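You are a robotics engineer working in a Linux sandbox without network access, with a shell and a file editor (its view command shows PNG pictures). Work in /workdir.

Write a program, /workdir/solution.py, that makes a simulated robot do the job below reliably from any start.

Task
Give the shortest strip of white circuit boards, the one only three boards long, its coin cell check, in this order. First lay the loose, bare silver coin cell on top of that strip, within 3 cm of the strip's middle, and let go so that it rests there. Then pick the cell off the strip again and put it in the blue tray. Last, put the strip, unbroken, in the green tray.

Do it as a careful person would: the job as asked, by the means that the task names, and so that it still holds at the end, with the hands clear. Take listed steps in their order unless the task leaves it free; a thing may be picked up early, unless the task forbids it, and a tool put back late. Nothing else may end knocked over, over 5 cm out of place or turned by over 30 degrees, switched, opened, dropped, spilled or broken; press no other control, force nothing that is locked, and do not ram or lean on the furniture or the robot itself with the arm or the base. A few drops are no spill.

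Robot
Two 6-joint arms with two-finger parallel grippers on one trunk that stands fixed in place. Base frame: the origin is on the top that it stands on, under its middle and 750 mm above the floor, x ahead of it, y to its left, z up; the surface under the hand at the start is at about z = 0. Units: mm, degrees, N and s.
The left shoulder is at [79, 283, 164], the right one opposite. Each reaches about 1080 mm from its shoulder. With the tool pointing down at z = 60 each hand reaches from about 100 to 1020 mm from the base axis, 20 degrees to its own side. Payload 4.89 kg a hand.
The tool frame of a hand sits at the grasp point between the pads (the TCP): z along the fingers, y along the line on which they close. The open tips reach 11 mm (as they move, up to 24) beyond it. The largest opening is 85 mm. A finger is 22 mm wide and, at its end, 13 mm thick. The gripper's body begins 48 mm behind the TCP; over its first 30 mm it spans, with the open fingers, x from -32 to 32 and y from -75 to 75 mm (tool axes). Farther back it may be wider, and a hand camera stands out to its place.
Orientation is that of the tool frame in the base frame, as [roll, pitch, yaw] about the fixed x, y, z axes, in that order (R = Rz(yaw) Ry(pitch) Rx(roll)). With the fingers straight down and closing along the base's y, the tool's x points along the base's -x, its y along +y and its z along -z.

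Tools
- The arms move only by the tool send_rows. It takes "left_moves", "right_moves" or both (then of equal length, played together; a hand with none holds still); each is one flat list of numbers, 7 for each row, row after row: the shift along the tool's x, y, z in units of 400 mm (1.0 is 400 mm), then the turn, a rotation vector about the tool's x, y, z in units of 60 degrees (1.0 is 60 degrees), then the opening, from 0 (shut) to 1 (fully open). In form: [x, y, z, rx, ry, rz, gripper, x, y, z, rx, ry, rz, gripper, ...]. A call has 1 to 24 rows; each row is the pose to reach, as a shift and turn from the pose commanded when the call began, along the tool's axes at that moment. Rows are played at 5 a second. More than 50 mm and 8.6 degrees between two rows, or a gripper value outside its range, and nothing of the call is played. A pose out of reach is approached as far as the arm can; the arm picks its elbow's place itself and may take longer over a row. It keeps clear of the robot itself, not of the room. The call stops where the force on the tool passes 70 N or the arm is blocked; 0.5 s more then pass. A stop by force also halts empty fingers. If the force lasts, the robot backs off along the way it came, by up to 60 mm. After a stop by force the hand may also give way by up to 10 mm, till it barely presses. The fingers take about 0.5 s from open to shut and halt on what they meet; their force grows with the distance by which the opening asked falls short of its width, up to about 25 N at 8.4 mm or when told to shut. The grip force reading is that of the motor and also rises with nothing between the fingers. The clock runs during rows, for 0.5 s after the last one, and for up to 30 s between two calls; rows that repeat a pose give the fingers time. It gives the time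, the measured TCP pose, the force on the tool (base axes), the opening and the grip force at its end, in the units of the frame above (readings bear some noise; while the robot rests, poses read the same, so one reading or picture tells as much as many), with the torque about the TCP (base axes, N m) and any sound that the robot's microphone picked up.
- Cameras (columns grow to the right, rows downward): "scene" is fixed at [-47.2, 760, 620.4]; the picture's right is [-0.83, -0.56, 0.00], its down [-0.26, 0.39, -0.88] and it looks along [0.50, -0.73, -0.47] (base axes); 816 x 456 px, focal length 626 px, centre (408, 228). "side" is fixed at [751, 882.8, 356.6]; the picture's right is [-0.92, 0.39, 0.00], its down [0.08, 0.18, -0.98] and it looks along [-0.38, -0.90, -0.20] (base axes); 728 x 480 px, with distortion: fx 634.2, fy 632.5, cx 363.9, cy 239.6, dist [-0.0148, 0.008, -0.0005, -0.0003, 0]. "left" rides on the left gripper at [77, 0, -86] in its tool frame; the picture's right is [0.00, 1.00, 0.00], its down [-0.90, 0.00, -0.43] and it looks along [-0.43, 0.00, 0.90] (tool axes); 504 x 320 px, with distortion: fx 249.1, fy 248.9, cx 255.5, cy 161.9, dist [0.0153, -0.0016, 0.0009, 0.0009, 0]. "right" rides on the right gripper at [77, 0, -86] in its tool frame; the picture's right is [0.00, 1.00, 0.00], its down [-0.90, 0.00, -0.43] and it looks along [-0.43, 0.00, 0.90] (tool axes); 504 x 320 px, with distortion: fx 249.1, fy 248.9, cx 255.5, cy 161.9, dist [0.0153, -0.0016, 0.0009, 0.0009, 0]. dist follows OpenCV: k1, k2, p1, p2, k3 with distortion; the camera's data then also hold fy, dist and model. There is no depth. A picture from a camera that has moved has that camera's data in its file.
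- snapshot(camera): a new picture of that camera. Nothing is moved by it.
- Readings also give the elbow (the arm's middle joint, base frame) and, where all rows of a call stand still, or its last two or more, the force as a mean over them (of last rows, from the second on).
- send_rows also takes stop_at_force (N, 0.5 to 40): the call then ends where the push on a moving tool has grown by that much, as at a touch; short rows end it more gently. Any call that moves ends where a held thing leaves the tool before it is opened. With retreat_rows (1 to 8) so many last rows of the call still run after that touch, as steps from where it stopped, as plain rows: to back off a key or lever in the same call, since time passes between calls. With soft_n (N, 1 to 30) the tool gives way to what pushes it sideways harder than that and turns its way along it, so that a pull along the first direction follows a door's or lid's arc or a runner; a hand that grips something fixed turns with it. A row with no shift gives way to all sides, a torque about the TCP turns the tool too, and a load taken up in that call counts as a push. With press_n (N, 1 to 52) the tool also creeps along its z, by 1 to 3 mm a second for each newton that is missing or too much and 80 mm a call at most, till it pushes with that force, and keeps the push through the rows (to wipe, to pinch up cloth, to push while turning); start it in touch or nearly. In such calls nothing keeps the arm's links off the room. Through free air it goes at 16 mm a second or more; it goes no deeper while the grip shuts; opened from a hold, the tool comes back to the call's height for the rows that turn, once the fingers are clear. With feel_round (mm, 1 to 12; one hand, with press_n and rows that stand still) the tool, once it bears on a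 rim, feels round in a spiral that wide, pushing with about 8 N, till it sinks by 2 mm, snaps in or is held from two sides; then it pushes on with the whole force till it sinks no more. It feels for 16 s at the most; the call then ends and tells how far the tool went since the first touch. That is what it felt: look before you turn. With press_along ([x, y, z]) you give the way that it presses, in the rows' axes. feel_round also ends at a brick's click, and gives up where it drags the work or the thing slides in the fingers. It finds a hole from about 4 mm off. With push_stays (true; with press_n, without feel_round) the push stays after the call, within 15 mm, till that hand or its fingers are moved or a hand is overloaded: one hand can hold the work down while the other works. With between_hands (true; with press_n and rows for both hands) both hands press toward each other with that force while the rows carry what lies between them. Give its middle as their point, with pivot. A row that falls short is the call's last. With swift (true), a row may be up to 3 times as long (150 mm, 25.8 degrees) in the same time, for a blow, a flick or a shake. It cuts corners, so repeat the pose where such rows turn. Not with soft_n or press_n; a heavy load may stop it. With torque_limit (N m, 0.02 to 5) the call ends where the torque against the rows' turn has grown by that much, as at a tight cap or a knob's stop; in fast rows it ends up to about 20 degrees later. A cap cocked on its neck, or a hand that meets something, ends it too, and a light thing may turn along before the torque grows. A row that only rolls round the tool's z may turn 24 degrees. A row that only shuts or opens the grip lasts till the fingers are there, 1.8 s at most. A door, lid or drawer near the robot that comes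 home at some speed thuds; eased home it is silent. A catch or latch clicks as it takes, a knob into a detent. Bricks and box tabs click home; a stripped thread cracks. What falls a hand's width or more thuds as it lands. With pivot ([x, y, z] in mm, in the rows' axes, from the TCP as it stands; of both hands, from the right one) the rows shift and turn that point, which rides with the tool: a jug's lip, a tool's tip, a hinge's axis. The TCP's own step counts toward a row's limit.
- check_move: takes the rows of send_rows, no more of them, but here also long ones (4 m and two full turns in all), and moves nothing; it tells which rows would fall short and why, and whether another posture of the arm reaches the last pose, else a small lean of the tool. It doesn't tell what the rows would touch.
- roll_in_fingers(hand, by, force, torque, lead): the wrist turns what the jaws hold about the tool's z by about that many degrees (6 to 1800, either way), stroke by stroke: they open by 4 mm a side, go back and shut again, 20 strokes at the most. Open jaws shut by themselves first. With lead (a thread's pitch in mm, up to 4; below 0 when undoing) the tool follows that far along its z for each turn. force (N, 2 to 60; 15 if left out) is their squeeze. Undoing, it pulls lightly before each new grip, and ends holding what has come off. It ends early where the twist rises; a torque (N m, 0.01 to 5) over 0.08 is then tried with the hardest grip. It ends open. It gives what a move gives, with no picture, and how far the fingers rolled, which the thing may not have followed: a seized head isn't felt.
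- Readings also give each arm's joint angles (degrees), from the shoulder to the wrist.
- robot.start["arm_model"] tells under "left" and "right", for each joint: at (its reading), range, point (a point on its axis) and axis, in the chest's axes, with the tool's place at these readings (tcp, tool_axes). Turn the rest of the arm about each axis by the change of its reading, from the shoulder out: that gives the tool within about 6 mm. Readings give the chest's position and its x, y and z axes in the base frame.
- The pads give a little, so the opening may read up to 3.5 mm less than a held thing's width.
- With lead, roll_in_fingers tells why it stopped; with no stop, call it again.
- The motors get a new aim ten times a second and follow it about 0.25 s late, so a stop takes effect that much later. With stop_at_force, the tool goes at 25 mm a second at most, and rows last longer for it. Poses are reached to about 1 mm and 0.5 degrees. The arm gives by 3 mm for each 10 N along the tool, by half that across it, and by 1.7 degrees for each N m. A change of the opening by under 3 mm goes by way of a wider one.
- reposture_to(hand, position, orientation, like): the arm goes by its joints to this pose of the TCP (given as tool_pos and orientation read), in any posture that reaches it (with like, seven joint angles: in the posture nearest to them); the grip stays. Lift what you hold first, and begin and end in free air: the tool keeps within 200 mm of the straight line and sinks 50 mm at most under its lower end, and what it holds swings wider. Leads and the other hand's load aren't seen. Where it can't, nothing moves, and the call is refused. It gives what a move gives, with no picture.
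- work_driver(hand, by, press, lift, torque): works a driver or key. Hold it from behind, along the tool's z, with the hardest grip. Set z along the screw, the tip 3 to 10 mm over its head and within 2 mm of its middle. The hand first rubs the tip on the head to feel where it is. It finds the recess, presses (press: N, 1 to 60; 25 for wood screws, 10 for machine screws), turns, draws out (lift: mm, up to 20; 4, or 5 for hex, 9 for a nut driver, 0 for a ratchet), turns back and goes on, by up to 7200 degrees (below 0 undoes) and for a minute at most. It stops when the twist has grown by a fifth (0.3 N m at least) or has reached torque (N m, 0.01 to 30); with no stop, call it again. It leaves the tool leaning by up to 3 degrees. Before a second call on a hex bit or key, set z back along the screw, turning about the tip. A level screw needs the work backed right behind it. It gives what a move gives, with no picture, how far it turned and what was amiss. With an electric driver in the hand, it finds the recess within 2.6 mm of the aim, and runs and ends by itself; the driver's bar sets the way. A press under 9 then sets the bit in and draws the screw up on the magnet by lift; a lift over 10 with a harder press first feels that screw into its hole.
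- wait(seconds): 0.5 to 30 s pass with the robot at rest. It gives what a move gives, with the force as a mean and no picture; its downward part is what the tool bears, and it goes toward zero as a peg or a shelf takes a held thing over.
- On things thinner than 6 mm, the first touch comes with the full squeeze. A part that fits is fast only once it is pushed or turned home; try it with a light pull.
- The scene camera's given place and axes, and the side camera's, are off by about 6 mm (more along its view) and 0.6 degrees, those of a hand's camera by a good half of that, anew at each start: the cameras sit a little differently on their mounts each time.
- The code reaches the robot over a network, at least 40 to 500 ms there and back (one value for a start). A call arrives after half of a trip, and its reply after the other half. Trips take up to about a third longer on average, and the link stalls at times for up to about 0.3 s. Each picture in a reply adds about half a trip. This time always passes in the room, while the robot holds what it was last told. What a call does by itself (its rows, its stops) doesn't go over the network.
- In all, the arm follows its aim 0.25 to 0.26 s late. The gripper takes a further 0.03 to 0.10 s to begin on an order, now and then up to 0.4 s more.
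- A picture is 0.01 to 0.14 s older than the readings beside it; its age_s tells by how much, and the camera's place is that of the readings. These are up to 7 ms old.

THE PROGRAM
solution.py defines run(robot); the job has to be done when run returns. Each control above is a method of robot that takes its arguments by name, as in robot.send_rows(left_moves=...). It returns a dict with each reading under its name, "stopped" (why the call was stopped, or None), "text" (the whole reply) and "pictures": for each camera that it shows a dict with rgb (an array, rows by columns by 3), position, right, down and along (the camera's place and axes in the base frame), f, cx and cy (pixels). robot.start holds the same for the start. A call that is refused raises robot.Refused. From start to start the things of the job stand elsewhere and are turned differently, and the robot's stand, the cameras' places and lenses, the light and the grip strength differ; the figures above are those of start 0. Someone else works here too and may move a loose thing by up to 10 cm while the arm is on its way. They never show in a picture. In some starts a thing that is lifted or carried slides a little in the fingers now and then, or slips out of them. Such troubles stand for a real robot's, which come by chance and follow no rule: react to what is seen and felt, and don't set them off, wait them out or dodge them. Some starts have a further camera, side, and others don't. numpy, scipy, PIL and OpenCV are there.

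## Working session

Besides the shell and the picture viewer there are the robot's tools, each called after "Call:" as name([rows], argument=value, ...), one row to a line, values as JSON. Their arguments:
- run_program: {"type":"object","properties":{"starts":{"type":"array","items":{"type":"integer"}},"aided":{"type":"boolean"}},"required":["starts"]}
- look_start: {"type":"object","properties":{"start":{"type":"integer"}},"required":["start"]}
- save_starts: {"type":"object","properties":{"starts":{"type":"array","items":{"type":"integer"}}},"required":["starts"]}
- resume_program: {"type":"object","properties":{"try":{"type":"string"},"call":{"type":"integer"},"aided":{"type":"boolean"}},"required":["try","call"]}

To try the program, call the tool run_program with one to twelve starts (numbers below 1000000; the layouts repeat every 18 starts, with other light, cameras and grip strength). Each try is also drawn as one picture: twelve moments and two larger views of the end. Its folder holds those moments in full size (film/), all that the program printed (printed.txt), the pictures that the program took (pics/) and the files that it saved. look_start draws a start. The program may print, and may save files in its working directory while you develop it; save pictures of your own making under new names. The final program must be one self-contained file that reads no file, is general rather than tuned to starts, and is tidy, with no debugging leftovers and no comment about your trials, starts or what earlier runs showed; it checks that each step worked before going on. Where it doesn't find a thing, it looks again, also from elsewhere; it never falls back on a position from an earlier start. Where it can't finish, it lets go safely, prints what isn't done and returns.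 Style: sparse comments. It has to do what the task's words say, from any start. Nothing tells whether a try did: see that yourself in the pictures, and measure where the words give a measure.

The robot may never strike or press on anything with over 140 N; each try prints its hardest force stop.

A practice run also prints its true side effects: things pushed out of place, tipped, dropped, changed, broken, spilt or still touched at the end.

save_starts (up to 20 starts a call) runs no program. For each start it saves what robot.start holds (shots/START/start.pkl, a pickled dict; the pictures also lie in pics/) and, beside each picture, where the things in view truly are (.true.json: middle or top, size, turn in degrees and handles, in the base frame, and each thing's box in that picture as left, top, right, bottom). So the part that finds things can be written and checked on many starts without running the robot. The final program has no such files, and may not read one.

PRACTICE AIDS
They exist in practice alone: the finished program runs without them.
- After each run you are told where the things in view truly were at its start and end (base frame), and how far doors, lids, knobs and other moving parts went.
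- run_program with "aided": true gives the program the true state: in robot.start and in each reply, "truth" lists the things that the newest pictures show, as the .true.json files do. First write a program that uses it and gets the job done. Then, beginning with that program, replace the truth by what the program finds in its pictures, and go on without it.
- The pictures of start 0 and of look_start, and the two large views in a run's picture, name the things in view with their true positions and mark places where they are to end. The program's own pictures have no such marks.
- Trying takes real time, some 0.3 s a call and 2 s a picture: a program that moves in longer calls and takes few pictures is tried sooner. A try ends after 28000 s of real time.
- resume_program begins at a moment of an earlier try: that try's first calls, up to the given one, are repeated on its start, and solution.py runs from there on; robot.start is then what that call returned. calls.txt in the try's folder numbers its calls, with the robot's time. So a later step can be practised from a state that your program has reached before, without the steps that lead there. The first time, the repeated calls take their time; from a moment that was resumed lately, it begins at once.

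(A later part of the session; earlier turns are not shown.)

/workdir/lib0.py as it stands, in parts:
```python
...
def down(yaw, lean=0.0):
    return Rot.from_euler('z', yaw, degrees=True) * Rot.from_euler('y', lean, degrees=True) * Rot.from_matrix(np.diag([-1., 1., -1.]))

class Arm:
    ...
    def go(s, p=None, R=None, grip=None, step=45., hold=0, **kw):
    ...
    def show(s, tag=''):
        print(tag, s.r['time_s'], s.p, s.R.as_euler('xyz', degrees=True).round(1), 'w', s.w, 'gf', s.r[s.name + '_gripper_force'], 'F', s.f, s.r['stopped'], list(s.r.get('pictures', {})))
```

Call:
run_program(starts=[6], aided=true)

```text
start 6: the program ran to its end; ended at 114 s after 86 calls; force stops 0; side effects: none; picture: runs/004_start6/film.png
truly, at the start (base frame, mm): coin cell middle [501.0, 112.0, 2.0], turned 46.0 degrees; shortest circuit board strip middle [560.0, 87.0, 3.0], turned 9.0 degrees; parts tray middle [695.0, -120.0, 18.0], turned 90.0 degrees; parts tray middle [675.0, 50.0, 18.0], turned 90.0 degrees; strip of 13 circuit boards middle [416.0, -218.0, 27.0], turned 74.0 degrees; strip of 14 circuit boards middle [423.0, -151.0, 17.0], turned -82.0 degrees; strip of 14 circuit boards middle [429.0, -210.0, 16.0], turned -91.0 degrees; record button middle [435.0, 383.0, 42.0], slid to -0.0 (shut 0.0, open 2.0); strip of 15 circuit boards middle [431.0, -148.0, 9.0], turned -87.0 degrees; strip of 15 circuit boards middle [442.0, -171.0, 4.0], turned -87.0 degrees; clipper lever middle [625.0, -215.0, 7.0], turned to -0.0 degrees (shut 0.0, open 35.0); strip of 13 circuit boards middle [437.0, -246.0, 15.0], turned -94.0 degrees; strip of 14 circuit boards middle [440.0, -215.0, 9.0], turned 91.0 degrees; strip of 14 circuit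 boards middle [421.0, -181.0, 12.0], turned 94.0 degrees; strip of 11 circuit boards middle [395.0, -182.0, 23.0], turned 87.0 degrees; strip of 15 circuit boards middle [442.0, -208.0, 3.0], turned -89.0 degrees
truly, at the end (base frame, mm): coin cell middle [501.0, 112.0, 2.0], turned 46.0 degrees; shortest circuit board strip middle [560.0, 87.0, 3.0], turned 9.0 degrees; parts tray middle [695.0, -120.0, 18.0], turned 90.0 degrees; parts tray middle [675.0, 50.0, 18.0], turned 90.0 degrees; fume fan middle [413.0, 115.0, 60.0], turned 92.0 degrees; fan rotor middle [412.0, 115.0, 60.0], turned to 0.0 degrees (shut 0.0, open 360.0); small circuit board middle [493.0, 221.0, 3.0], turned -155.0 degrees; strip of 6 circuit boards middle [402.0, 50.0, 17.0], turned -86.0 degrees; camera lead plug middle [739.0, 120.0, 3.0], turned 90.0 degrees; strip of 12 circuit boards middle [390.0, -11.0, 3.0], turned -77.0 degrees; camera rig middle [614.0, 327.0, 22.0], turned 90.0 degrees; bundled lead middle [481.0, 294.0, 11.0], turned 90.0 degrees; strip of 8 circuit boards middle [395.0, -32.0, 7.0], turned -77.0 degrees; camera lead middle [730.0, 220.0, 3.0]; strip of 9 circuit boards middle [364.0, 4.0, 8.0], turned 107.0 degrees; strip of 10 circuit boards middle [399.0, -59.0, 9.0], turned -78.0 degrees
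truly, parts that move: record button slides from 0 (shut) to 2 (open) mm: -0 at the start, -0 to -0 on the way, -0 at the end; clipper lever turns from 0 (shut) to 35 (open) degrees: -0 at the start, -0 to -0 on the way, -0 at the end; fan rotor turns from 0 (shut) to 360 (open) degrees: 0 at the start, 0 to 0 on the way, 0 at the end
-180.    0.  180.] w 25.0 gf 0.0 F [-0.6 -0.7  0.4] None []
up 72.8 [610.4 189.8  35.2] [-180.    0.  180.] w 25.0 gf 0.1 F [ 0.6 -0.7 -0.2] None []
g 0.2 74.3 [610.2 190.   32.6] [-180.    0.  180.] w 17.2 gf 0.0 F [0.1 0.6 0.1] None []
settled 75.7 [610.2 190.   32.7] [-180.    0.  180.] w 17.2 gf 0.0 F [-0.2  0.9  0.6] None []
touch 78.2 [610.1 189.8  24.3] [-180.    0.  180.] w 17.2 gf 0.0 F [ 0.4 -0.9 -0.2] stopped in row 6 (left hand): the force on the tool changed by as much as was asked; the commanded pose now lies on the row's line, as far along as the tool got []
stopped in row 6 (left hand): the force on the tool changed by as much as was asked; the commanded pose now lies on the row's line, as far along as the tool got
settled 79.4 [610.1 189.8  24.3] [-180.    0.  180.] w 17.2 gf 0.1 F [-0.5 -0.2 -0.8] None []
up1 80.8 [609.6 189.5  25.7] [-180.    0.  180.] w 17.2 gf 0.0 F [-0.3  0.5 -0.4] None []
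up2 82.2 [610.  189.6  26.6] [-180.    0.  180.] w 17.2 gf 0.0 F [0.  0.1 0.3] None []
up 83.4 [610.  190.8  37. ] [-180.    0.  180.] w 17.5 gf 0.0 F [-0.6 -0.3  0.1] None []
g 0.0 85.0 [610.  189.5  31.4] [-180.    0.  180.] w 0.0 gf 16.2 F [1.  0.6 0.1] None []
settled 86.2 [610.  189.5  31.5] [-180.    0.  180.] w 0.0 gf 15.9 F [0.  0.4 0.3] None []
touch 88.5 [609.9 189.1  23.8] [-180.    0.  180.] w 0.0 gf 16.2 F [0.1 0.3 0. ] stopped in row 6 (left hand): the force on the tool changed by as much as was asked; the commanded pose now lies on the row's line, as far along as the tool got []
stopped in row 6 (left hand): the force on the tool changed by as much as was asked; the commanded pose now lies on the row's line, as far along as the tool got
settled 89.8 [609.9 189.1  23.8] [-180.    0.  180.] w 0.0 gf 16.6 F [0.4 0.4 0. ] None []
up1 91.2 [609.9 189.1  23.8] [-180.    0.  180.] w 0.0 gf 16.7 F [0.  0.5 0.2] None []
up2 92.5 [609.6 189.3  25.3] [-180.    0.  180.] w 0.0 gf 16.6 F [-0.2  0.5  0.2] None []
up 93.7 [609.5 189.1  35.3] [-180.    0.  180.] w 0.0 gf 16.4 F [-0.2 -0.7 -0.1] None []
settled 96.2 [611.  190.  118.4] [-179.9    0.2 -180. ] w 85.2 gf 0.0 F [ 0.5  0.4 -0.4] None []
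settled 106.5 [559.   99.4 121.4] [-180.     0.    90.3] w 85.2 gf 0.1 F [ 0.3 -0.5 -0.5] None []
 108.1 [509.2 111.8 120.1] [179.9   0.   89.8] w 42.6 gf 0.1 F [0.4 0.3 0.1] None []
 110.0 [510.6 111.1  89.4] [179.9   0.   90.3] w 42.6 gf 0.1 F [ 0.2 -0.3 -0.1] None []
 111.8 [510.5 112.3  61. ] [179.9   0.   89.8] w 42.6 gf 0.0 F [-0.4  0.3 -0.5] None []
```

```bash
cd /workdir; cut -c1-130 runs/004_start6/printed.txt | grep -v '^stopped'; python3 -c "
import pickle,cv2,numpy as np
log=pickle.load(open('runs/004_start6/log.pkl','rb'))
ims=[r['pictures']['left']['rgb'][...,::-1] for t,r in log]
ims=ims[0:8:3]+ims[8:]
cv2.imwrite('v/a.png',np.vstack([np.hstack(ims[i:i+3]) for i in (0,3,6)]))
"
```

```text
 1.7 [610.2 191.2 202.9] [ 1.799e+02 -1.000e-01  1.800e+02] w 85.1 gf 0.0 F [-0.4 -0.3  0.6] None []
settled 3.1 [610.  191.4 202.7] [-180.    0.  180.] w 85.1 gf 0.0 F [-0.1 -1.2 -0.2] None []
settled 4.4 [610.  191.4 202.7] [-180.    0.  180.] w 85.1 gf 0.1 F [0.6 0.6 0.9] None []
 5.9 [607.7 186.6  44.2] [-1.8e+02 -1.0e-01  1.8e+02] w 85.1 gf 0.0 F [ 0.2 -1.   1.2] None []
settled 7.3 [607.7 186.6  44.5] [-180.    0.  180.] w 85.1 gf 0.2 F [-0.3 -0.7 -0.7] None []
g 1.0 8.9 [610.7 190.3  31.3] [-180.    0.  180.] w 85.1 gf 0.2 F [ 1.  -0.4  0.2] None []
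settled 10.1 [610.7 190.3  31.3] [-180.    0.  180.] w 85.1 gf 0.0 F [-0.2 -0.4 -0.7] None []
touch 13.6 [612.5 192.2  10.8] [-180.    0.  180.] w 85.1 gf 0.1 F [ 0.  -0.8  0.3] stopped in row 11 (left hand): the force on th
settled 14.9 [612.5 192.2  10.8] [-180.    0.  180.] w 85.1 gf 0.0 F [ 0.3 -0.3  0.7] None []
up1 16.2 [612.4 192.6  11.9] [-180.    0.  180.] w 85.1 gf 0.1 F [-0.5  0.   0.5] None []
up2 17.7 [612.7 192.4  12.8] [-180.    0.  180.] w 85.1 gf 0.1 F [ 0.3 -0.6  0.2] None []
up 18.8 [612.7 191.3  22.7] [-180.    0.  180.] w 85.1 gf 0.1 F [-0.8 -0.1  0.8] None []
g 0.8 20.4 [610.  190.8  31. ] [-180.    0.  180.] w 68.5 gf 0.0 F [-0.2  0.9 -0.4] None []
settled 21.7 [610.  190.8  31. ] [-180.    0.  180.] w 68.5 gf 0.1 F [1.  0.7 0.3] None []
touch 24.8 [609.9 190.6  16.6] [-180.    0.  180.] w 68.5 gf 0.2 F [-0.6 -1.   0.8] stopped in row 10 (left hand): the force on th
settled 26.2 [609.9 190.6  16.6] [-180.    0.  180.] w 68.5 gf 0.1 F [-0.6 -0.4  0.2] None []
up1 27.6 [609.8 190.6  17.8] [-180.    0.  180.] w 68.5 gf 0.1 F [ 0.1 -0.9 -0.1] None []
up2 29.0 [609.9 190.9  18.7] [-180.    0.  180.] w 68.5 gf 0.0 F [0.  0.9 0.2] None []
up 30.1 [609.  191.6  29.3] [-180.    0.  180.] w 68.5 gf 0.0 F [ 0.   0.8 -0.3] None []
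g 0.6 31.8 [611.2 189.4  31.9] [-180.    0.  180.] w 51.4 gf 0.1 F [-0.1  0.1 -0.3] None []
settled 33.0 [611.2 189.4  31.9] [-180.    0.  180.] w 51.4 gf 0.1 F [0.4 0.7 1. ] None []
touch 35.7 [610.8 189.   20.6] [-180.    0.  180.] w 51.4 gf 0.1 F [ 0.2 -0.8  0.5] stopped in row 8 (left hand): the force on the
settled 36.9 [610.8 189.   20.6] [-180.    0.  180.] w 51.4 gf 0.0 F [ 0.  -0.9 -0.9] None []
up1 38.3 [610.1 188.5  21.9] [-180.    0.  180.] w 51.4 gf 0.0 F [-0.3  1.1 -0.5] None []
up2 39.8 [609.9 188.7  22.8] [-180.    0.  180.] w 51.4 gf 0.0 F [ 0.   0.5 -0.2] None []
up 40.9 [609.7 188.8  32. ] [-180.    0.  180.] w 51.4 gf 0.0 F [-0.1  0.4  0.2] None []
g 0.5 42.5 [610.  190.2  31.9] [-180.    0.  180.] w 42.5 gf 0.0 F [0.  0.4 0.3] None []
settled 43.8 [610.  190.2  31.9] [-180.    0.  180.] w 42.5 gf 0.0 F [ 0.3 -0.1 -1. ] None []
touch 46.3 [610.4 190.8  22.3] [-180.    0.  180.] w 42.5 gf 0.0 F [ 0.1 -0.2  0.4] stopped in row 7 (left hand): the force on the
settled 47.6 [610.3 190.8  22.3] [-180.    0.  180.] w 42.5 gf 0.1 F [-0.6  0.2 -0.3] None []
up1 48.9 [610.5 190.9  23.2] [-180.    0.  180.] w 42.5 gf 0.0 F [-1.1  0.  -0.6] None []
up2 50.3 [610.5 191.   24.2] [-180.    0.  180.] w 42.5 gf 0.1 F [-0.6  0.4  0.1] None []
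up 51.5 [610.5 190.1  34.2] [-180.    0.  180.] w 42.5 gf 0.0 F [-0.4 -0.3 -0.6] None []
g 0.4 53.0 [610.4 190.   31.4] [-180.    0.  180.] w 34.3 gf 0.1 F [-0.1 -0.8  0.4] None []
settled 54.3 [610.4 190.   31.5] [-180.    0.  180.] w 34.3 gf 0.1 F [-0.2 -0.1  1.1] None []
touch 56.9 [610.5 190.5  23.2] [-180.    0.  180.] w 34.3 gf 0.1 F [-0.6  0.2  0.9] stopped in row 7 (left hand): the force on the
settled 58.2 [610.5 190.5  23.2] [-180.    0.  180.] w 34.3 gf 0.1 F [0.2 0.1 0.2] None []
up1 59.6 [610.6 190.7  24.1] [-180.    0.  180.] w 34.3 gf 0.0 F [ 0.4  0.2 -0.6] None []
up2 61.0 [610.5 190.7  25.2] [-180.    0.  180.] w 34.3 gf 0.1 F [0.  0.5 0.3] None []
up 62.2 [610.4 190.6  35.2] [-180.    0.  180.] w 34.3 gf 0.1 F [-0.1  0.3 -0.6] None []
g 0.3 63.8 [609.4 190.3  32.1] [-180.    0.  180.] w 25.0 gf 0.0 F [ 0.3 -0.6 -0.6] None []
settled 65.0 [609.4 190.3  32.1] [-180.    0.  180.] w 25.0 gf 0.1 F [-0.2 -0.3  0.7] None []
touch 67.5 [610.3 189.9  23.9] [-180.    0.  180.] w 25.0 gf 0.1 F [-0.4 -0.5  0.6] stopped in row 6 (left hand): the force on the
settled 68.7 [610.3 189.9  23.9] [-180.    0.  180.] w 25.0 gf 0.0 F [0.4 0.4 0.6] None []
up1 70.1 [609.4 189.4  24.8] [-180.    0.  180.] w 25.0 gf 0.1 F [-0.4 -0.2 -0.3] None []
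up2 71.5 [609.5 189.4  25.7] [-180.    0.  180.] w 25.0 gf 0.0 F [-0.6 -0.7  0.4] None []
up 72.8 [610.4 189.8  35.2] [-180.    0.  180.] w 25.0 gf 0.1 F [ 0.6 -0.7 -0.2] None []
g 0.2 74.3 [610.2 190.   32.6] [-180.    0.  180.] w 17.2 gf 0.0 F [0.1 0.6 0.1] None []
settled 75.7 [610.2 190.   32.7] [-180.    0.  180.] w 17.2 gf 0.0 F [-0.2  0.9  0.6] None []
touch 78.2 [610.1 189.8  24.3] [-180.    0.  180.] w 17.2 gf 0.0 F [ 0.4 -0.9 -0.2] stopped in row 6 (left hand): the force on the
settled 79.4 [610.1 189.8  24.3] [-180.    0.  180.] w 17.2 gf 0.1 F [-0.5 -0.2 -0.8] None []
up1 80.8 [609.6 189.5  25.7] [-180.    0.  180.] w 17.2 gf 0.0 F [-0.3  0.5 -0.4] None []
up2 82.2 [610.  189.6  26.6] [-180.    0.  180.] w 17.2 gf 0.0 F [0.  0.1 0.3] None []
up 83.4 [610.  190.8  37. ] [-180.    0.  180.] w 17.5 gf 0.0 F [-0.6 -0.3  0.1] None []
g 0.0 85.0 [610.  189.5  31.4] [-180.    0.  180.] w 0.0 gf 16.2 F [1.  0.6 0.1] None []
settled 86.2 [610.  189.5  31.5] [-180.    0.  180.] w 0.0 gf 15.9 F [0.  0.4 0.3] None []
touch 88.5 [609.9 189.1  23.8] [-180.    0.  180.] w 0.0 gf 16.2 F [0.1 0.3 0. ] stopped in row 6 (left hand): the force on the to
settled 89.8 [609.9 189.1  23.8] [-180.    0.  180.] w 0.0 gf 16.6 F [0.4 0.4 0. ] None []
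up1 91.2 [609.9 189.1  23.8] [-180.    0.  180.] w 0.0 gf 16.7 F [0.  0.5 0.2] None []
up2 92.5 [609.6 189.3  25.3] [-180.    0.  180.] w 0.0 gf 16.6 F [-0.2  0.5  0.2] None []
up 93.7 [609.5 189.1  35.3] [-180.    0.  180.] w 0.0 gf 16.4 F [-0.2 -0.7 -0.1] None []
settled 96.2 [611.  190.  118.4] [-179.9    0.2 -180. ] w 85.2 gf 0.0 F [ 0.5  0.4 -0.4] None []
settled 106.5 [559.   99.4 121.4] [-180.     0.    90.3] w 85.2 gf 0.1 F [ 0.3 -0.5 -0.5] None []
 108.1 [509.2 111.8 120.1] [179.9   0.   89.8] w 42.6 gf 0.1 F [0.4 0.3 0.1] None []
 110.0 [510.6 111.1  89.4] [179.9   0.   90.3] w 42.6 gf 0.1 F [ 0.2 -0.3 -0.1] None []
 111.8 [510.5 112.3  61. ] [179.9   0.   89.8] w 42.6 gf 0.0 F [-0.4  0.3 -0.5] None []
```

View /workdir/v/a.png

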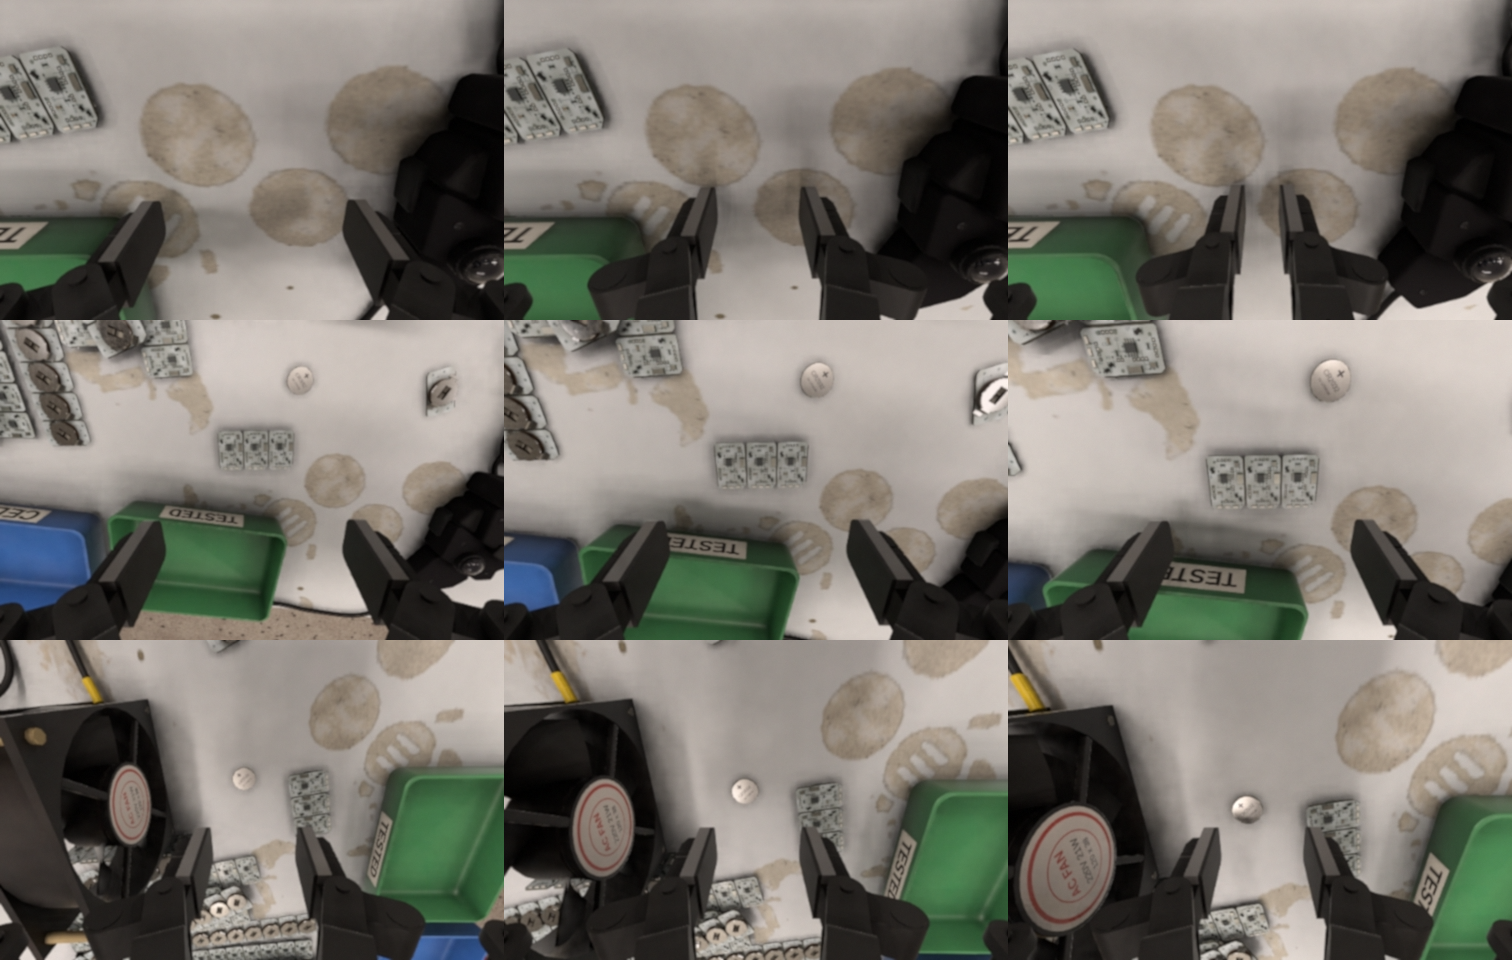

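```bash
cd /workdir; python3 -c "
import pickle
seen={}
for f in ('runs/003_start6/log.pkl','runs/004_start6/log.pkl'):
  for t,r in pickle.load(open(f,'rb')):
    for x in r['truth']:
        if 'strip of' not in x['name'] or '6' in x['name']: seen[x['name']]={k:v for k,v in x.items() if k not in('box','name')}
for k,v in seen.items(): print(k,v)
"
cat lib0.py > solution.py; cat >> solution.py <<'E'

def run(robot):
    T = {t['name']: t for t in robot.start['truth']}
    L = Arm(robot, 'left'); Rr = Arm(robot, 'right')
    log = []
    def snap(tag):
        r = robot.snapshot(camera='left'); log.append((tag, L.r, r))
        T.update({t['name']: t for t in r['truth']})
    Rr.go([450, -450, 320])
    for p, lean in [([600, 300, 240], 0), ([600, 100, 240], 0), ([600, -100, 240], 0), ([530, -60, 220], 25), ([530, 110, 220], 25), ([530, 280, 220], 25), ([370, 280, 220], 25), ([370, 110, 220], 25), ([370, -60, 220], 25)]:
        L.go(p, down(0, lean), hold=1); L.show(); snap('survey')
    c = np.array(T['coin cell']['centre']); s = np.array(T['shortest circuit board strip']['centre'])
    L.go([c[0] + 20, c[1], 150], down(0, 0), hold=1); snap('coin')
    L.go([c[0] + 40, c[1], 150], down(0, 20), hold=1); snap('coin')
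    L.go([s[0] + 20, s[1], 150], down(0, 0), hold=1); snap('strip')
    pickle.dump(log, open('log.pkl', 'wb'))
E
```

```text
coin cell {'centre': [501.0, 112.0, 2.0], 'size': [20.0, 20.0, 3.0], 'yaw': 46.0, 'tilt': 0, 'foot_top_z': [0.0, 3.0]}
shortest circuit board strip {'centre': [560.0, 87.0, 3.0], 'size': [34.0, 63.0, 6.0], 'yaw': 9.0, 'tilt': 180, 'foot_top_z': [0.0, 6.0]}
parts tray {'centre': [675.0, 50.0, 18.0], 'size': [150.0, 110.0, 35.0], 'yaw': 90.0, 'tilt': 0, 'foot_top_z': [0.0, 35.0]}
fume fan {'centre': [413.0, 115.0, 60.0], 'size': [120.0, 38.0, 120.0], 'yaw': 92.0, 'tilt': 0, 'foot_top_z': [0.0, 120.0]}
fan rotor {'centre': [412.0, 115.0, 60.0], 'moves': 'turns', 'axis': [-1.0, -0.03, 0.0], 'pivot': [413.0, 115.0, 60.0], 'now': 0.0, 'shut_open': [0.0, 360.0]}
strip of 6 circuit boards {'centre': [402.0, 50.0, 17.0], 'size': [34.0, 126.0, 6.0], 'yaw': -86.0, 'tilt': 90, 'foot_top_z': [0.0, 34.0]}
small circuit board {'centre': [493.0, 221.0, 3.0], 'size': [34.0, 21.0, 6.0], 'yaw': -155.0, 'tilt': 0, 'foot_top_z': [0.0, 6.0]}
bundled lead {'centre': [481.0, 294.0, 11.0], 'size': [66.0, 122.0, 22.0], 'yaw': 90.0, 'tilt': 0, 'foot_top_z': [0.0, 22.0]}
camera lead {'centre': [730.0, 220.0, 3.0], 'corners': [[677.0, 280.0, 8.0], [739.0, 134.0, 3.0], [739.0, 134.0, 3.0], [717.0, 267.0, 3.0]], 'top_z': 8.0}
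camera rig {'centre': [614.0, 327.0, 22.0], 'size': [132.0, 129.0, 44.0], 'yaw': 90.0, 'tilt': 0, 'foot_top_z': [0.0, 44.0]}
fan cord {'centre': [330.0, 249.0, 24.0], 'corners': [[292.0, 357.0, 2.0], [248.0, 150.0, 95.0], [399.0, 177.0, 12.0], [336.0, 372.0, 2.0]], 'top_z': 115.0}
fan plug {'centre': [250.0, 150.0, 53.0], 'size': [34.0, 18.0, 65.0], 'yaw': 90.0, 'tilt': 0, 'foot_top_z': [20.0, 85.0]}
record button {'centre': [435.0, 383.0, 42.0], 'handles': [[435.0, 383.0, 45.0]], 'moves': 'slides', 'axis': [0.0, 0.0, -1.0], 'now': -0.0, 'shut_open': [0.0, 2.0]}
socket switch {'centre': [250.0, 217.0, 33.0], 'handles': [[242.0, 217.0, 39.0]], 'moves': 'turns', 'axis': [0.0, -1.0, 0.0], 'pivot': [250.0, 217.0, 31.0], 'now': -11.0, 'shut_open': [-11.0, 11.0]}
recorder box {'centre': [439.0, 382.0, 21.0], 'size': [82.0, 82.0, 42.0], 'yaw': 70.0, 'tilt': 0, 'foot_top_z': [0.0, 42.0]}
camera lead plug {'centre': [739.0, 120.0, 3.0], 'size': [27.0, 11.0, 6.0], 'yaw': 90.0, 'tilt': 0, 'foot_top_z': [0.0, 6.0]}
```

Call:
run_program(starts=[0,1,2,3,4,5,6,7,8,9,10,11], aided=true)

```text
start 0: the program ran to its end; ended at 24 s after 25 calls; force stops 0; side effects: none; picture: runs/005_start0/film.png
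truly, at the start (base frame, mm): coin cell middle [279.0, 102.0, 2.0], turned 171.0 degrees; shortest circuit board strip middle [510.0, 87.0, 3.0], turned 9.0 degrees; parts tray middle [645.0, -120.0, 18.0], turned 90.0 degrees; parts tray middle [625.0, 50.0, 18.0], turned 90.0 degrees; clipper lever middle [575.0, -215.0, 7.0], turned to -0.0 degrees (shut 0.0, open 35.0); nail clipper middle [574.0, -216.0, 3.0], turned to 0.0 degrees (shut -100.0, open 100.0); camera rig middle [564.0, 327.0, 22.0], turned 90.0 degrees; door key middle [585.0, -238.0, 1.0], turned to 0.0 degrees (shut -100.0, open 100.0); key bunch middle [562.0, -249.0, 2.0], turned 90.0 degrees; plastic pry pick middle [569.0, -271.0, 2.0], turned 90.0 degrees; mobile phone middle [609.0, -304.0, 5.0], turned 122.0 degrees; camera lead middle [680.0, 220.0, 3.0]; camera lead middle [466.0, 365.0, 12.0]; strip of 12 circuit boards middle [505.0, 462.0, 3.0], turned -123.0 degrees; camera lead middle [464.0, 353.0, 11.0]; camera lead middle [473.0, 369.0, 3.0]
truly, at the end (base frame, mm): coin cell middle [279.0, 102.0, 2.0], turned 171.0 degrees; shortest circuit board strip middle [510.0, 87.0, 3.0], turned 9.0 degrees; parts tray middle [645.0, -120.0, 18.0], turned 90.0 degrees; parts tray middle [625.0, 50.0, 18.0], turned 90.0 degrees; fume fan middle [363.0, 115.0, 60.0], turned 92.0 degrees; fan rotor middle [362.0, 115.0, 60.0], turned to 0.0 degrees (shut 0.0, open 360.0); small circuit board middle [443.0, 221.0, 3.0], turned -155.0 degrees; camera lead plug middle [689.0, 120.0, 3.0], turned 90.0 degrees; strip of 6 circuit boards middle [352.0, 50.0, 17.0], turned -86.0 degrees; camera lead middle [680.0, 220.0, 3.0]; strip of 12 circuit boards middle [340.0, -11.0, 3.0], turned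 -77.0 degrees; camera lead middle [495.0, 296.0, 3.0]; strip of 8 circuit boards middle [345.0, -32.0, 7.0], turned -77.0 degrees; camera rig middle [564.0, 327.0, 22.0], turned 90.0 degrees; strip of 10 circuit boards middle [349.0, -59.0, 9.0], turned -78.0 degrees; strip of 9 circuit boards middle [314.0, 4.0, 8.0], turned 107.0 degrees
truly, parts that move: clipper lever turns from 0 (shut) to 35 (open) degrees: -0 at the start, -0 to -0 on the way, -0 at the end; nail clipper turns from -100 (shut) to 100 (open) degrees: 0 at the start, 0 to 0 on the way, 0 at the end; door key turns from -100 (shut) to 100 (open) degrees: 0 at the start, 0 to 0 on the way, 0 at the end; record button slides from 0 (shut) to 2 (open) mm: -0 at the start, -0 to -0 on the way, -0 at the end; fan rotor turns from 0 (shut) to 360 (open) degrees: 0 at the start, 0 to 0 on the way, 0 at the end; socket switch turns from -11 (shut) to 11 (open) degrees: -11 at the start, -11 to -11 on the way, -11 at the end
 3.3 [601.8 300.7 238.8] [ 1.8e+02  1.0e-01 -1.8e+02] w 85.3 gf 0.1 F [-0.9 -0.8 -0.1] None []
 5.4 [599.6  98.1 239.7] [ 180.    0. -180.] w 85.3 gf 0.1 F [-0.8  1.  -0.6] None []
 7.6 [597.1 -99.  240.9] [ 180.    0. -180.] w 85.3 gf 0.1 F [ 0.2 -0.1 -0.4] None []
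 9.4 [531.9 -59.2 222.1] [-180.  -25. -180.] w 85.3 gf 0.0 F [-0.6  0.2  0.3] None []
 11.2 [529.1 109.8 217.7] [-179.9  -25.1  180. ] w 85.3 gf 0.0 F [-0.4  0.9  0.3] None []
 13.0 [531.5 278.8 221. ] [-179.9  -25.1  180. ] w 85.3 gf 0.1 F [0.5 0.8 0.7] None []
 14.8 [371.7 281.2 219.6] [180. -25. 180.] w 85.3 gf 0.0 F [-0.1 -1.3  0.3] None []
 16.6 [368.3 110.7 219. ] [179.8 -24.9 179.9] w 85.3 gf 0.1 F [ 0.3 -0.2 -1. ] None []
 18.4 [368.2 -59.3 219.3] [ 180.   -24.9 -179.9] w 85.3 gf 0.1 F [0.2 0.3 0.3] None []

start 1: the program ran to its end; ended at 31 s after 25 calls; force stops 0; side effects: none; picture: runs/005_start1/film.png
truly, at the start (base frame, mm): coin cell middle [466.0, 83.0, 2.0], turned 146.0 degrees; shortest circuit board strip middle [560.0, -13.0, 3.0], turned 9.0 degrees; parts tray middle [695.0, -220.0, 18.0], turned 90.0 degrees; parts tray middle [675.0, -50.0, 18.0], turned 90.0 degrees; camera rig middle [614.0, 227.0, 22.0], turned 90.0 degrees; camera lead middle [545.0, 197.0, 3.0]; clipper lever middle [625.0, -315.0, 7.0], turned to -0.0 degrees (shut 0.0, open 35.0); nail clipper middle [624.0, -316.0, 3.0], turned to 0.0 degrees (shut -100.0, open 100.0); door key middle [636.0, -337.0, 1.0], turned to 0.0 degrees (shut -100.0, open 100.0); key bunch middle [613.0, -349.0, 2.0], turned 90.0 degrees; camera lead middle [514.0, 254.0, 11.0]; plastic pry pick middle [619.0, -371.0, 2.0], turned 90.0 degrees; camera lead middle [516.0, 265.0, 12.0]; bundled lead middle [481.0, 194.0, 11.0], turned 90.0 degrees; small circuit board middle [493.0, 121.0, 3.0], turned -155.0 degrees; mobile phone middle [659.0, -404.0, 5.0], turned 122.0 degrees
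truly, at the end (base frame, mm): coin cell middle [466.0, 83.0, 2.0], turned 146.0 degrees; shortest circuit board strip middle [560.0, -13.0, 3.0], turned 9.0 degrees; parts tray middle [695.0, -220.0, 18.0], turned 90.0 degrees; parts tray middle [675.0, -50.0, 18.0], turned 90.0 degrees; fume fan middle [413.0, 16.0, 60.0], turned 92.0 degrees; fan rotor middle [412.0, 16.0, 60.0], turned to 0.0 degrees (shut 0.0, open 360.0); small circuit board middle [493.0, 121.0, 3.0], turned -155.0 degrees; camera lead plug middle [739.0, 21.0, 3.0], turned 90.0 degrees; strip of 6 circuit boards middle [402.0, -49.0, 17.0], turned -86.0 degrees; camera lead middle [730.0, 120.0, 3.0]; camera lead middle [545.0, 197.0, 3.0]; strip of 12 circuit boards middle [390.0, -111.0, 3.0], turned -77.0 degrees; camera rig middle [614.0, 227.0, 22.0], turned 90.0 degrees; strip of 8 circuit boards middle [395.0, -132.0, 7.0], turned -77.0 degrees; bundled lead middle [481.0, 194.0, 11.0], turned 90.0 degrees; strip of 10 circuit boards middle [399.0, -158.0, 9.0], turned -78.0 degrees
truly, parts that move: clipper lever turns from 0 (shut) to 35 (open) degrees: -0 at the start, -0 to -0 on the way, -0 at the end; nail clipper turns from -100 (shut) to 100 (open) degrees: 0 at the start, 0 to 0 on the way, 0 at the end; door key turns from -100 (shut) to 100 (open) degrees: 0 at the start, 0 to 0 on the way, 0 at the end; record button slides from 0 (shut) to 2 (open) mm: -0 at the start, -0 to -0 on the way, -0 at the end; fan rotor turns from 0 (shut) to 360 (open) degrees: 0 at the start, 0 to 0 on the way, 0 at the end; socket switch turns from -11 (shut) to 11 (open) degrees: -11 at the start, -11 to -11 on the way, -11 at the end
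 3.8 [600.1 301.7 239. ] [-179.9    0.  -179.9] w 85.5 gf 0.0 F [0.2 0.1 1. ] None []
 6.5 [600.5  97.2 239.5] [-180.    0.  180.] w 85.5 gf 0.2 F [-0.3  0.4  0.2] None []
 9.2 [600.1 -99.7 240.8] [-180.    0.  180.] w 85.5 gf 0.0 F [-0.1 -0.8 -0.5] None []
 11.5 [529.6 -59.5 220.9] [-180.   -24.8  180. ] w 85.5 gf 0.0 F [ 0.9 -0.3  0.3] None []
 13.9 [528.1 112.9 217.9] [ 180.   -25.2 -179.8] w 85.5 gf 0.0 F [ 0.1 -0.3  0.1] None []
 16.2 [530.6 277.7 220.8] [179.9 -24.8 179.8] w 85.5 gf 0.1 F [0.  0.1 0.5] None []
 18.6 [368.  278.1 220.5] [179.9 -24.9 179.8] w 85.5 gf 0.1 F [ 0.  -0.6  0.6] None []
 20.9 [376.3 110.9 221.9] [-180.   -25.3 -179.9] w 85.5 gf 0.0 F [-0.2  0.1 -0.4] None []
 23.2 [368.7 -60.3 221.4] [ 180.  -25. -180.] w 85.5 gf 0.0 F [ 0.  -0.3  0.2] None []

start 2: the program ran to its end; ended at 29 s after 25 calls; force stops 0; side effects: none; picture: runs/005_start2/film.png
truly, at the start (base frame, mm): coin cell middle [534.0, 16.0, 2.0], turned 98.0 degrees; shortest circuit board strip middle [560.0, 87.0, 3.0], turned 9.0 degrees; parts tray middle [695.0, -120.0, 18.0], turned 90.0 degrees; parts tray middle [675.0, 50.0, 18.0], turned 90.0 degrees; clipper lever middle [625.0, -215.0, 7.0], turned to -0.0 degrees (shut 0.0, open 35.0); nail clipper middle [624.0, -216.0, 3.0], turned to 0.0 degrees (shut -100.0, open 100.0); door key middle [635.0, -238.0, 1.0], turned to 0.0 degrees (shut -100.0, open 100.0); key bunch middle [612.0, -249.0, 2.0], turned 90.0 degrees; plastic pry pick middle [619.0, -271.0, 2.0], turned 90.0 degrees; mobile phone middle [659.0, -304.0, 5.0], turned 122.0 degrees; strip of 13 circuit boards middle [437.0, -246.0, 15.0], turned -94.0 degrees; strip of 14 circuit boards middle [429.0, -210.0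, 16.0], turned -91.0 degrees; strip of 13 circuit boards middle [416.0, -218.0, 27.0], turned 74.0 degrees; strip of 14 circuit boards middle [440.0, -215.0, 9.0], turned 91.0 degrees; strip of 14 circuit boards middle [443.0, -250.0, 3.0], turned -92.0 degrees; strip of 15 circuit boards middle [442.0, -208.0, 3.0], turned -89.0 degrees
truly, at the end (base frame, mm): coin cell middle [534.0, 16.0, 2.0], turned 98.0 degrees; shortest circuit board strip middle [560.0, 87.0, 3.0], turned 9.0 degrees; parts tray middle [695.0, -120.0, 18.0], turned 90.0 degrees; parts tray middle [675.0, 50.0, 18.0], turned 90.0 degrees; fume fan middle [413.0, 115.0, 60.0], turned 92.0 degrees; fan rotor middle [412.0, 115.0, 60.0], turned to 0.0 degrees (shut 0.0, open 360.0); small circuit board middle [493.0, 221.0, 3.0], turned -155.0 degrees; camera lead plug middle [739.0, 120.0, 3.0], turned 90.0 degrees; strip of 6 circuit boards middle [402.0, 50.0, 17.0], turned -86.0 degrees; camera lead middle [730.0, 220.0, 3.0]; camera lead middle [545.0, 296.0, 3.0]; strip of 12 circuit boards middle [390.0, -11.0, 3.0], turned -77.0 degrees; camera rig middle [614.0, 327.0, 22.0], turned 90.0 degrees; strip of 8 circuit boards middle [395.0, -32.0, 7.0], turned -77.0 degrees; bundled lead middle [481.0, 294.0, 11.0], turned 90.0 degrees; strip of 10 circuit boards middle [399.0, -59.0, 9.0], turned -78.0 degrees
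truly, parts that move: clipper lever turns from 0 (shut) to 35 (open) degrees: -0 at the start, -0 to -0 on the way, -0 at the end; nail clipper turns from -100 (shut) to 100 (open) degrees: 0 at the start, 0 to 0 on the way, 0 at the end; door key turns from -100 (shut) to 100 (open) degrees: 0 at the start, 0 to 0 on the way, 0 at the end; record button slides from 0 (shut) to 2 (open) mm: -0 at the start, -0 to -0 on the way, -0 at the end; fan rotor turns from 0 (shut) to 360 (open) degrees: 0 at the start, 0 to 0 on the way, 0 at the end; socket switch turns from -11 (shut) to 11 (open) degrees: -11 at the start, -11 to -11 on the way, -11 at the end
 3.9 [600.5 300.4 239. ] [-1.8e+02 -1.0e-01  1.8e+02] w 85.4 gf 0.0 F [-0.5 -0.1 -0.3] None []
 6.4 [598.5 101.  240.4] [179.9   0.  180. ] w 85.4 gf 0.1 F [-0.3 -0.6 -0.5] None []
 9.0 [ 602.8 -100.5  242.5] [-180.    0.  180.] w 85.4 gf 0.0 F [-0.2  0.5  0.1] None []
 11.2 [529.7 -61.1 218.6] [-179.9  -24.8 -180. ] w 85.4 gf 0.0 F [0.2 0.6 0.9] None []
 13.5 [528.  110.  218.3] [-179.8  -24.8 -180. ] w 85.4 gf 0.0 F [ 0.4 -0.5 -0.8] None []
 15.7 [529.7 280.3 223.2] [ 179.9  -25.2 -179.9] w 85.4 gf 0.0 F [ 0.7  0.7 -0.2] None []
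 17.9 [369.7 278.9 218.5] [ 179.8  -25.1 -179.9] w 85.4 gf 0.0 F [-0.4  0.6  0.3] None []
 20.1 [371.4 107.5 223.3] [-179.9  -25.1  179.8] w 85.4 gf 0.1 F [ 0.3 -0.2 -0.2] None []
 22.4 [367.7 -58.  216.7] [-179.9  -25.1  179.8] w 85.4 gf 0.3 F [-0.2  1.1 -0.2] None []

start 3: the program ran to its end; ended at 23 s after 25 calls; force stops 0; side effects: none; picture: runs/005_start3/film.png
truly, at the start (base frame, mm): coin cell middle [487.0, 202.0, 2.0], turned 47.0 degrees; shortest circuit board strip middle [560.0, 137.0, 3.0], turned 9.0 degrees; parts tray middle [695.0, -70.0, 18.0], turned 90.0 degrees; parts tray middle [675.0, 100.0, 18.0], turned 90.0 degrees; clipper lever middle [625.0, -165.0, 7.0], turned to -0.0 degrees (shut 0.0, open 35.0); key bunch middle [612.0, -199.0, 2.0], turned 90.0 degrees; nail clipper middle [624.0, -166.0, 3.0], turned to 0.0 degrees (shut -100.0, open 100.0); plastic pry pick middle [619.0, -221.0, 2.0], turned 90.0 degrees; door key middle [635.0, -188.0, 1.0], turned to 0.0 degrees (shut -100.0, open 100.0); mobile phone middle [659.0, -254.0, 5.0], turned 122.0 degrees; strip of 13 circuit boards middle [437.0, -196.0, 15.0], turned -94.0 degrees; strip of 13 circuit boards middle [416.0, -168.0, 27.0], turned 74.0 degrees; strip of 14 circuit boards middle [429.0, -160.0, 16.0], turned -91.0 degrees; strip of 14 circuit boards middle [440.0, -165.0, 9.0], turned 91.0 degrees; strip of 13 circuit boards middle [435.0, -207.0, 9.0], turned 88.0 degrees; strip of 14 circuit boards middle [443.0, -200.0, 3.0], turned -92.0 degrees
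truly, at the end (base frame, mm): coin cell middle [487.0, 202.0, 2.0], turned 47.0 degrees; shortest circuit board strip middle [560.0, 137.0, 3.0], turned 9.0 degrees; parts tray middle [695.0, -70.0, 18.0], turned 90.0 degrees; parts tray middle [675.0, 100.0, 18.0], turned 90.0 degrees; fume fan middle [413.0, 165.0, 60.0], turned 92.0 degrees; fan rotor middle [412.0, 165.0, 60.0], turned to 0.0 degrees (shut 0.0, open 360.0); small circuit board middle [493.0, 271.0, 3.0], turned -155.0 degrees; camera lead plug middle [739.0, 170.0, 3.0], turned 90.0 degrees; strip of 6 circuit boards middle [402.0, 100.0, 17.0], turned -86.0 degrees; camera lead middle [730.0, 270.0, 3.0]; camera lead middle [545.0, 346.0, 3.0]; strip of 12 circuit boards middle [390.0, 39.0, 3.0], turned -77.0 degrees; camera rig middle [614.0, 377.0, 22.0], turned 90.0 degrees; strip of 8 circuit boards middle [395.0, 18.0, 7.0], turned -77.0 degrees; bundled lead middle [481.0, 344.0, 11.0], turned 90.0 degrees; strip of 10 circuit boards middle [399.0, -9.0, 9.0], turned -78.0 degrees
truly, parts that move: clipper lever turns from 0 (shut) to 35 (open) degrees: -0 at the start, -0 to -0 on the way, -0 at the end; nail clipper turns from -100 (shut) to 100 (open) degrees: 0 at the start, 0 to 0 on the way, 0 at the end; door key turns from -100 (shut) to 100 (open) degrees: 0 at the start, 0 to 0 on the way, 0 at the end; record button slides from 0 (shut) to 2 (open) mm: -0 at the start, -0 to -0 on the way, -0 at the end; fan rotor turns from 0 (shut) to 360 (open) degrees: 0 at the start, 0 to 0 on the way, 0 at the end; socket switch turns from -11 (shut) to 11 (open) degrees: -11 at the start, -11 to -11 on the way, -11 at the end
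 3.6 [599.8 298.2 240.2] [-180.    0.  180.] w 85.3 gf 0.0 F [-0.1 -0.5 -0.1] None []
 5.5 [599.8 101.  239.7] [179.9   0.  180. ] w 85.3 gf 0.0 F [ 0.3  0.2 -0.2] None []
 7.3 [600.4 -99.9 241. ] [179.9   0.  180. ] w 85.3 gf 0.1 F [ 0.   0.4 -0.2] None []
 9.0 [529.6 -59.5 219.7] [-179.6  -24.8  179.9] w 85.3 gf 0.1 F [-1.1  0.1  0.4] None []
 10.7 [530.3 109.7 220.2] [ 179.9  -25.1 -179.9] w 85.3 gf 0.0 F [0.3 0.5 0.4] None []
 12.3 [529.3 279.8 220.2] [ 180.   -25.1 -179.9] w 85.3 gf 0.1 F [ 0.2 -0.3 -0.3] None []
 14.0 [370.7 281.7 221.3] [ 179.9  -25.  -179.9] w 85.3 gf 0.0 F [0.4 0.3 0.4] None []
 15.8 [369.6 109.2 220.3] [180.  -24.9 179.9] w 85.3 gf 0.1 F [ 1.5  0.4 -0.3] None []
 17.5 [369.4 -59.7 217.8] [179.9 -24.9 179.9] w 85.3 gf 0.1 F [-0.5 -0.2  0.5] None []

start 4: the program ran to its end; ended at 29 s after 25 calls; force stops 0; side effects: none; picture: runs/005_start4/film.png
truly, at the start (base frame, mm): coin cell middle [585.0, 310.0, 2.0], turned -26.0 degrees; shortest circuit board strip middle [510.0, 187.0, 3.0], turned 9.0 degrees; parts tray middle [645.0, -20.0, 18.0], turned 90.0 degrees; parts tray middle [625.0, 150.0, 18.0], turned 90.0 degrees; clipper lever middle [575.0, -115.0, 7.0], turned to -0.0 degrees (shut 0.0, open 35.0); nail clipper middle [574.0, -116.0, 3.0], turned to 0.0 degrees (shut -100.0, open 100.0); door key middle [585.0, -138.0, 1.0], turned to 0.0 degrees (shut -100.0, open 100.0); key bunch middle [562.0, -149.0, 2.0], turned 90.0 degrees; plastic pry pick middle [569.0, -171.0, 2.0], turned 90.0 degrees; mobile phone middle [609.0, -204.0, 5.0], turned 122.0 degrees; strip of 14 circuit boards middle [379.0, -110.0, 16.0], turned -91.0 degrees; strip of 15 circuit boards middle [392.0, -71.0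, 4.0], turned -87.0 degrees; strip of 14 circuit boards middle [373.0, -51.0, 17.0], turned -82.0 degrees; strip of 14 circuit boards middle [390.0, -115.0, 9.0], turned 91.0 degrees; strip of 13 circuit boards middle [366.0, -118.0, 27.0], turned 74.0 degrees; strip of 13 circuit boards middle [387.0, -146.0, 15.0], turned -94.0 degrees
truly, at the end (base frame, mm): coin cell middle [585.0, 310.0, 2.0], turned -26.0 degrees; shortest circuit board strip middle [510.0, 187.0, 3.0], turned 9.0 degrees; parts tray middle [645.0, -20.0, 18.0], turned 90.0 degrees; parts tray middle [625.0, 150.0, 18.0], turned 90.0 degrees; fume fan middle [363.0, 215.0, 60.0], turned 92.0 degrees; fan rotor middle [362.0, 215.0, 60.0], turned to 0.0 degrees (shut 0.0, open 360.0); small circuit board middle [443.0, 321.0, 3.0], turned -155.0 degrees; camera lead plug middle [689.0, 220.0, 3.0], turned 90.0 degrees; strip of 6 circuit boards middle [352.0, 150.0, 17.0], turned -86.0 degrees; camera lead middle [680.0, 320.0, 3.0]; camera lead middle [495.0, 396.0, 3.0]; strip of 12 circuit boards middle [340.0, 89.0, 3.0], turned -77.0 degrees; camera rig middle [564.0, 427.0, 22.0], turned 90.0 degrees; strip of 8 circuit boards middle [345.0, 68.0, 7.0], turned -77.0 degrees; bundled lead middle [431.0, 394.0, 11.0], turned 90.0 degrees; strip of 10 circuit boards middle [349.0, 41.0, 9.0], turned -78.0 degrees
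truly, parts that move: clipper lever turns from 0 (shut) to 35 (open) degrees: -0 at the start, -0 to -0 on the way, -0 at the end; nail clipper turns from -100 (shut) to 100 (open) degrees: 0 at the start, 0 to 0 on the way, 0 at the end; door key turns from -100 (shut) to 100 (open) degrees: 0 at the start, 0 to 0 on the way, 0 at the end; record button slides from 0 (shut) to 2 (open) mm: -0 at the start, -0 to -0 on the way, -0 at the end; fan rotor turns from 0 (shut) to 360 (open) degrees: 0 at the start, 0 to 0 on the way, 0 at the end; socket switch turns from -11 (shut) to 11 (open) degrees: -11 at the start, -11 to -11 on the way, -11 at the end
 4.4 [599.7 298.5 239.6] [-180.    0.  180.] w 85.3 gf 0.0 F [0.1 0.7 0.1] None []
 6.6 [601.6 100.5 240. ] [179.9   0.  180. ] w 85.3 gf 0.1 F [1.  0.3 0.6] None []
 9.1 [ 600.4 -100.1  242.9] [-180.    0.  180.] w 85.3 gf 0.1 F [ 0.  -0.2  0.1] None []
 11.2 [527.3 -59.4 218.3] [-179.8  -24.8  179.9] w 85.3 gf 0.0 F [-0.4 -0.6  0.5] None []
 13.2 [530.8 111.  217.8] [ 180.   -25.2 -180. ] w 85.3 gf 0.1 F [-0.4 -0.8  0.4] None []
 15.3 [530.  278.8 221.6] [ 180.   -25.2 -179.9] w 85.3 gf 0.0 F [ 0.1  0.3 -0.1] None []
 17.4 [370.1 279.8 219.3] [ 180.   -24.9 -179.9] w 85.3 gf 0.0 F [ 0.1  0.4 -0.1] None []
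 19.5 [367.4 109.2 219.8] [ 179.9  -25.  -180. ] w 85.3 gf 0.0 F [-0.3 -0.5  0.1] None []
 21.6 [372.  -59.  221.2] [ 179.9  -25.  -180. ] w 85.3 gf 0.2 F [-0.4 -0.4 -0.1] None []

start 5: the program ran to its end; ended at 23 s after 25 calls; force stops 0; side effects: none; picture: runs/005_start5/film.png
truly, at the start (base frame, mm): coin cell middle [594.0, 148.0, 2.0], turned -103.0 degrees; shortest circuit board strip middle [560.0, 87.0, 3.0], turned 9.0 degrees; parts tray middle [695.0, -120.0, 18.0], turned 90.0 degrees; parts tray middle [675.0, 50.0, 18.0], turned 90.0 degrees; camera rig middle [614.0, 327.0, 22.0], turned 90.0 degrees; camera lead middle [545.0, 296.0, 3.0]; camera lead middle [514.0, 353.0, 11.0]; camera lead middle [516.0, 365.0, 12.0]; bundled lead middle [481.0, 294.0, 11.0], turned 90.0 degrees; camera lead middle [523.0, 369.0, 3.0]; small circuit board middle [493.0, 221.0, 3.0], turned -155.0 degrees; camera lead middle [730.0, 220.0, 3.0]; strip of 14 circuit boards middle [423.0, -151.0, 17.0], turned -82.0 degrees; strip of 13 circuit boards middle [416.0, -218.0, 27.0], turned 74.0 degrees; strip of 14 circuit boards middle [429.0, -210.0, 16.0], turned -91.0 degrees; record button middle [435.0, 383.0, 42.0], slid to -0.0 (shut 0.0, open 2.0)
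truly, at the end (base frame, mm): coin cell middle [594.0, 148.0, 2.0], turned -103.0 degrees; shortest circuit board strip middle [560.0, 87.0, 3.0], turned 9.0 degrees; parts tray middle [695.0, -120.0, 18.0], turned 90.0 degrees; parts tray middle [675.0, 50.0, 18.0], turned 90.0 degrees; fume fan middle [413.0, 115.0, 60.0], turned 92.0 degrees; fan rotor middle [412.0, 115.0, 60.0], turned to 0.0 degrees (shut 0.0, open 360.0); small circuit board middle [493.0, 221.0, 3.0], turned -155.0 degrees; camera lead plug middle [739.0, 120.0, 3.0], turned 90.0 degrees; strip of 6 circuit boards middle [402.0, 50.0, 17.0], turned -86.0 degrees; camera lead middle [730.0, 220.0, 3.0]; camera lead middle [545.0, 296.0, 3.0]; strip of 12 circuit boards middle [390.0, -11.0, 3.0], turned -77.0 degrees; camera rig middle [614.0, 327.0, 22.0], turned 90.0 degrees; strip of 8 circuit boards middle [395.0, -32.0, 7.0], turned -77.0 degrees; bundled lead middle [481.0, 294.0, 11.0], turned 90.0 degrees; strip of 10 circuit boards middle [399.0, -59.0, 9.0], turned -78.0 degrees
truly, parts that move: record button slides from 0 (shut) to 2 (open) mm: -0 at the start, -0 to -0 on the way, -0 at the end; fan rotor turns from 0 (shut) to 360 (open) degrees: 0 at the start, 0 to 0 on the way, 0 at the end; clipper lever turns from 0 (shut) to 35 (open) degrees: -0 at the start, -0 to -0 on the way, -0 at the end; nail clipper turns from -100 (shut) to 100 (open) degrees: 0 at the start, 0 to 0 on the way, 0 at the end; door key turns from -100 (shut) to 100 (open) degrees: 0 at the start, 0 to 0 on the way, 0 at the end; socket switch turns from -11 (shut) to 11 (open) degrees: -11 at the start, -11 to -11 on the way, -11 at the end
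 3.0 [600.5 299.3 239.6] [-179.9    0.   180. ] w 85.3 gf 0.1 F [ 0.6 -0.5 -0.6] None []
 4.9 [597.8  99.7 239.9] [179.9   0.  180. ] w 85.3 gf 0.0 F [-0.8 -0.3  0.6] None []
 6.8 [599.2 -99.7 240.3] [179.9   0.  180. ] w 85.3 gf 0.1 F [0.4 0.2 0.1] None []
 8.5 [530.6 -59.1 219.5] [-179.9  -24.9 -179.9] w 85.3 gf 0.0 F [ 0.  -0.3  0. ] None []
 10.2 [532.  108.7 219.6] [-179.9  -24.9 -179.9] w 85.3 gf 0.0 F [-0.6  0.2  0.4] None []
 11.9 [531.2 282.3 217.8] [-179.9  -25.3  179.7] w 85.3 gf 0.0 F [ 0.9 -0.4 -0.4] None []
 13.6 [368.7 279.8 223.1] [ 179.8  -24.9 -179.8] w 85.3 gf 0.0 F [ 0.7 -0.7 -0.8] None []
 15.3 [370.6 109.7 219.3] [ 179.6  -25.  -179.9] w 85.3 gf 0.1 F [ 0.9  0.5 -0.2] None []
 17.0 [369.5 -60.1 219.3] [-179.7  -24.8  179.7] w 85.3 gf 0.1 F [-0.9  0.2 -0.8] None []

start 6: the program ran to its end; ended at 29 s after 25 calls; force stops 0; side effects: none; picture: runs/005_start6/film.png
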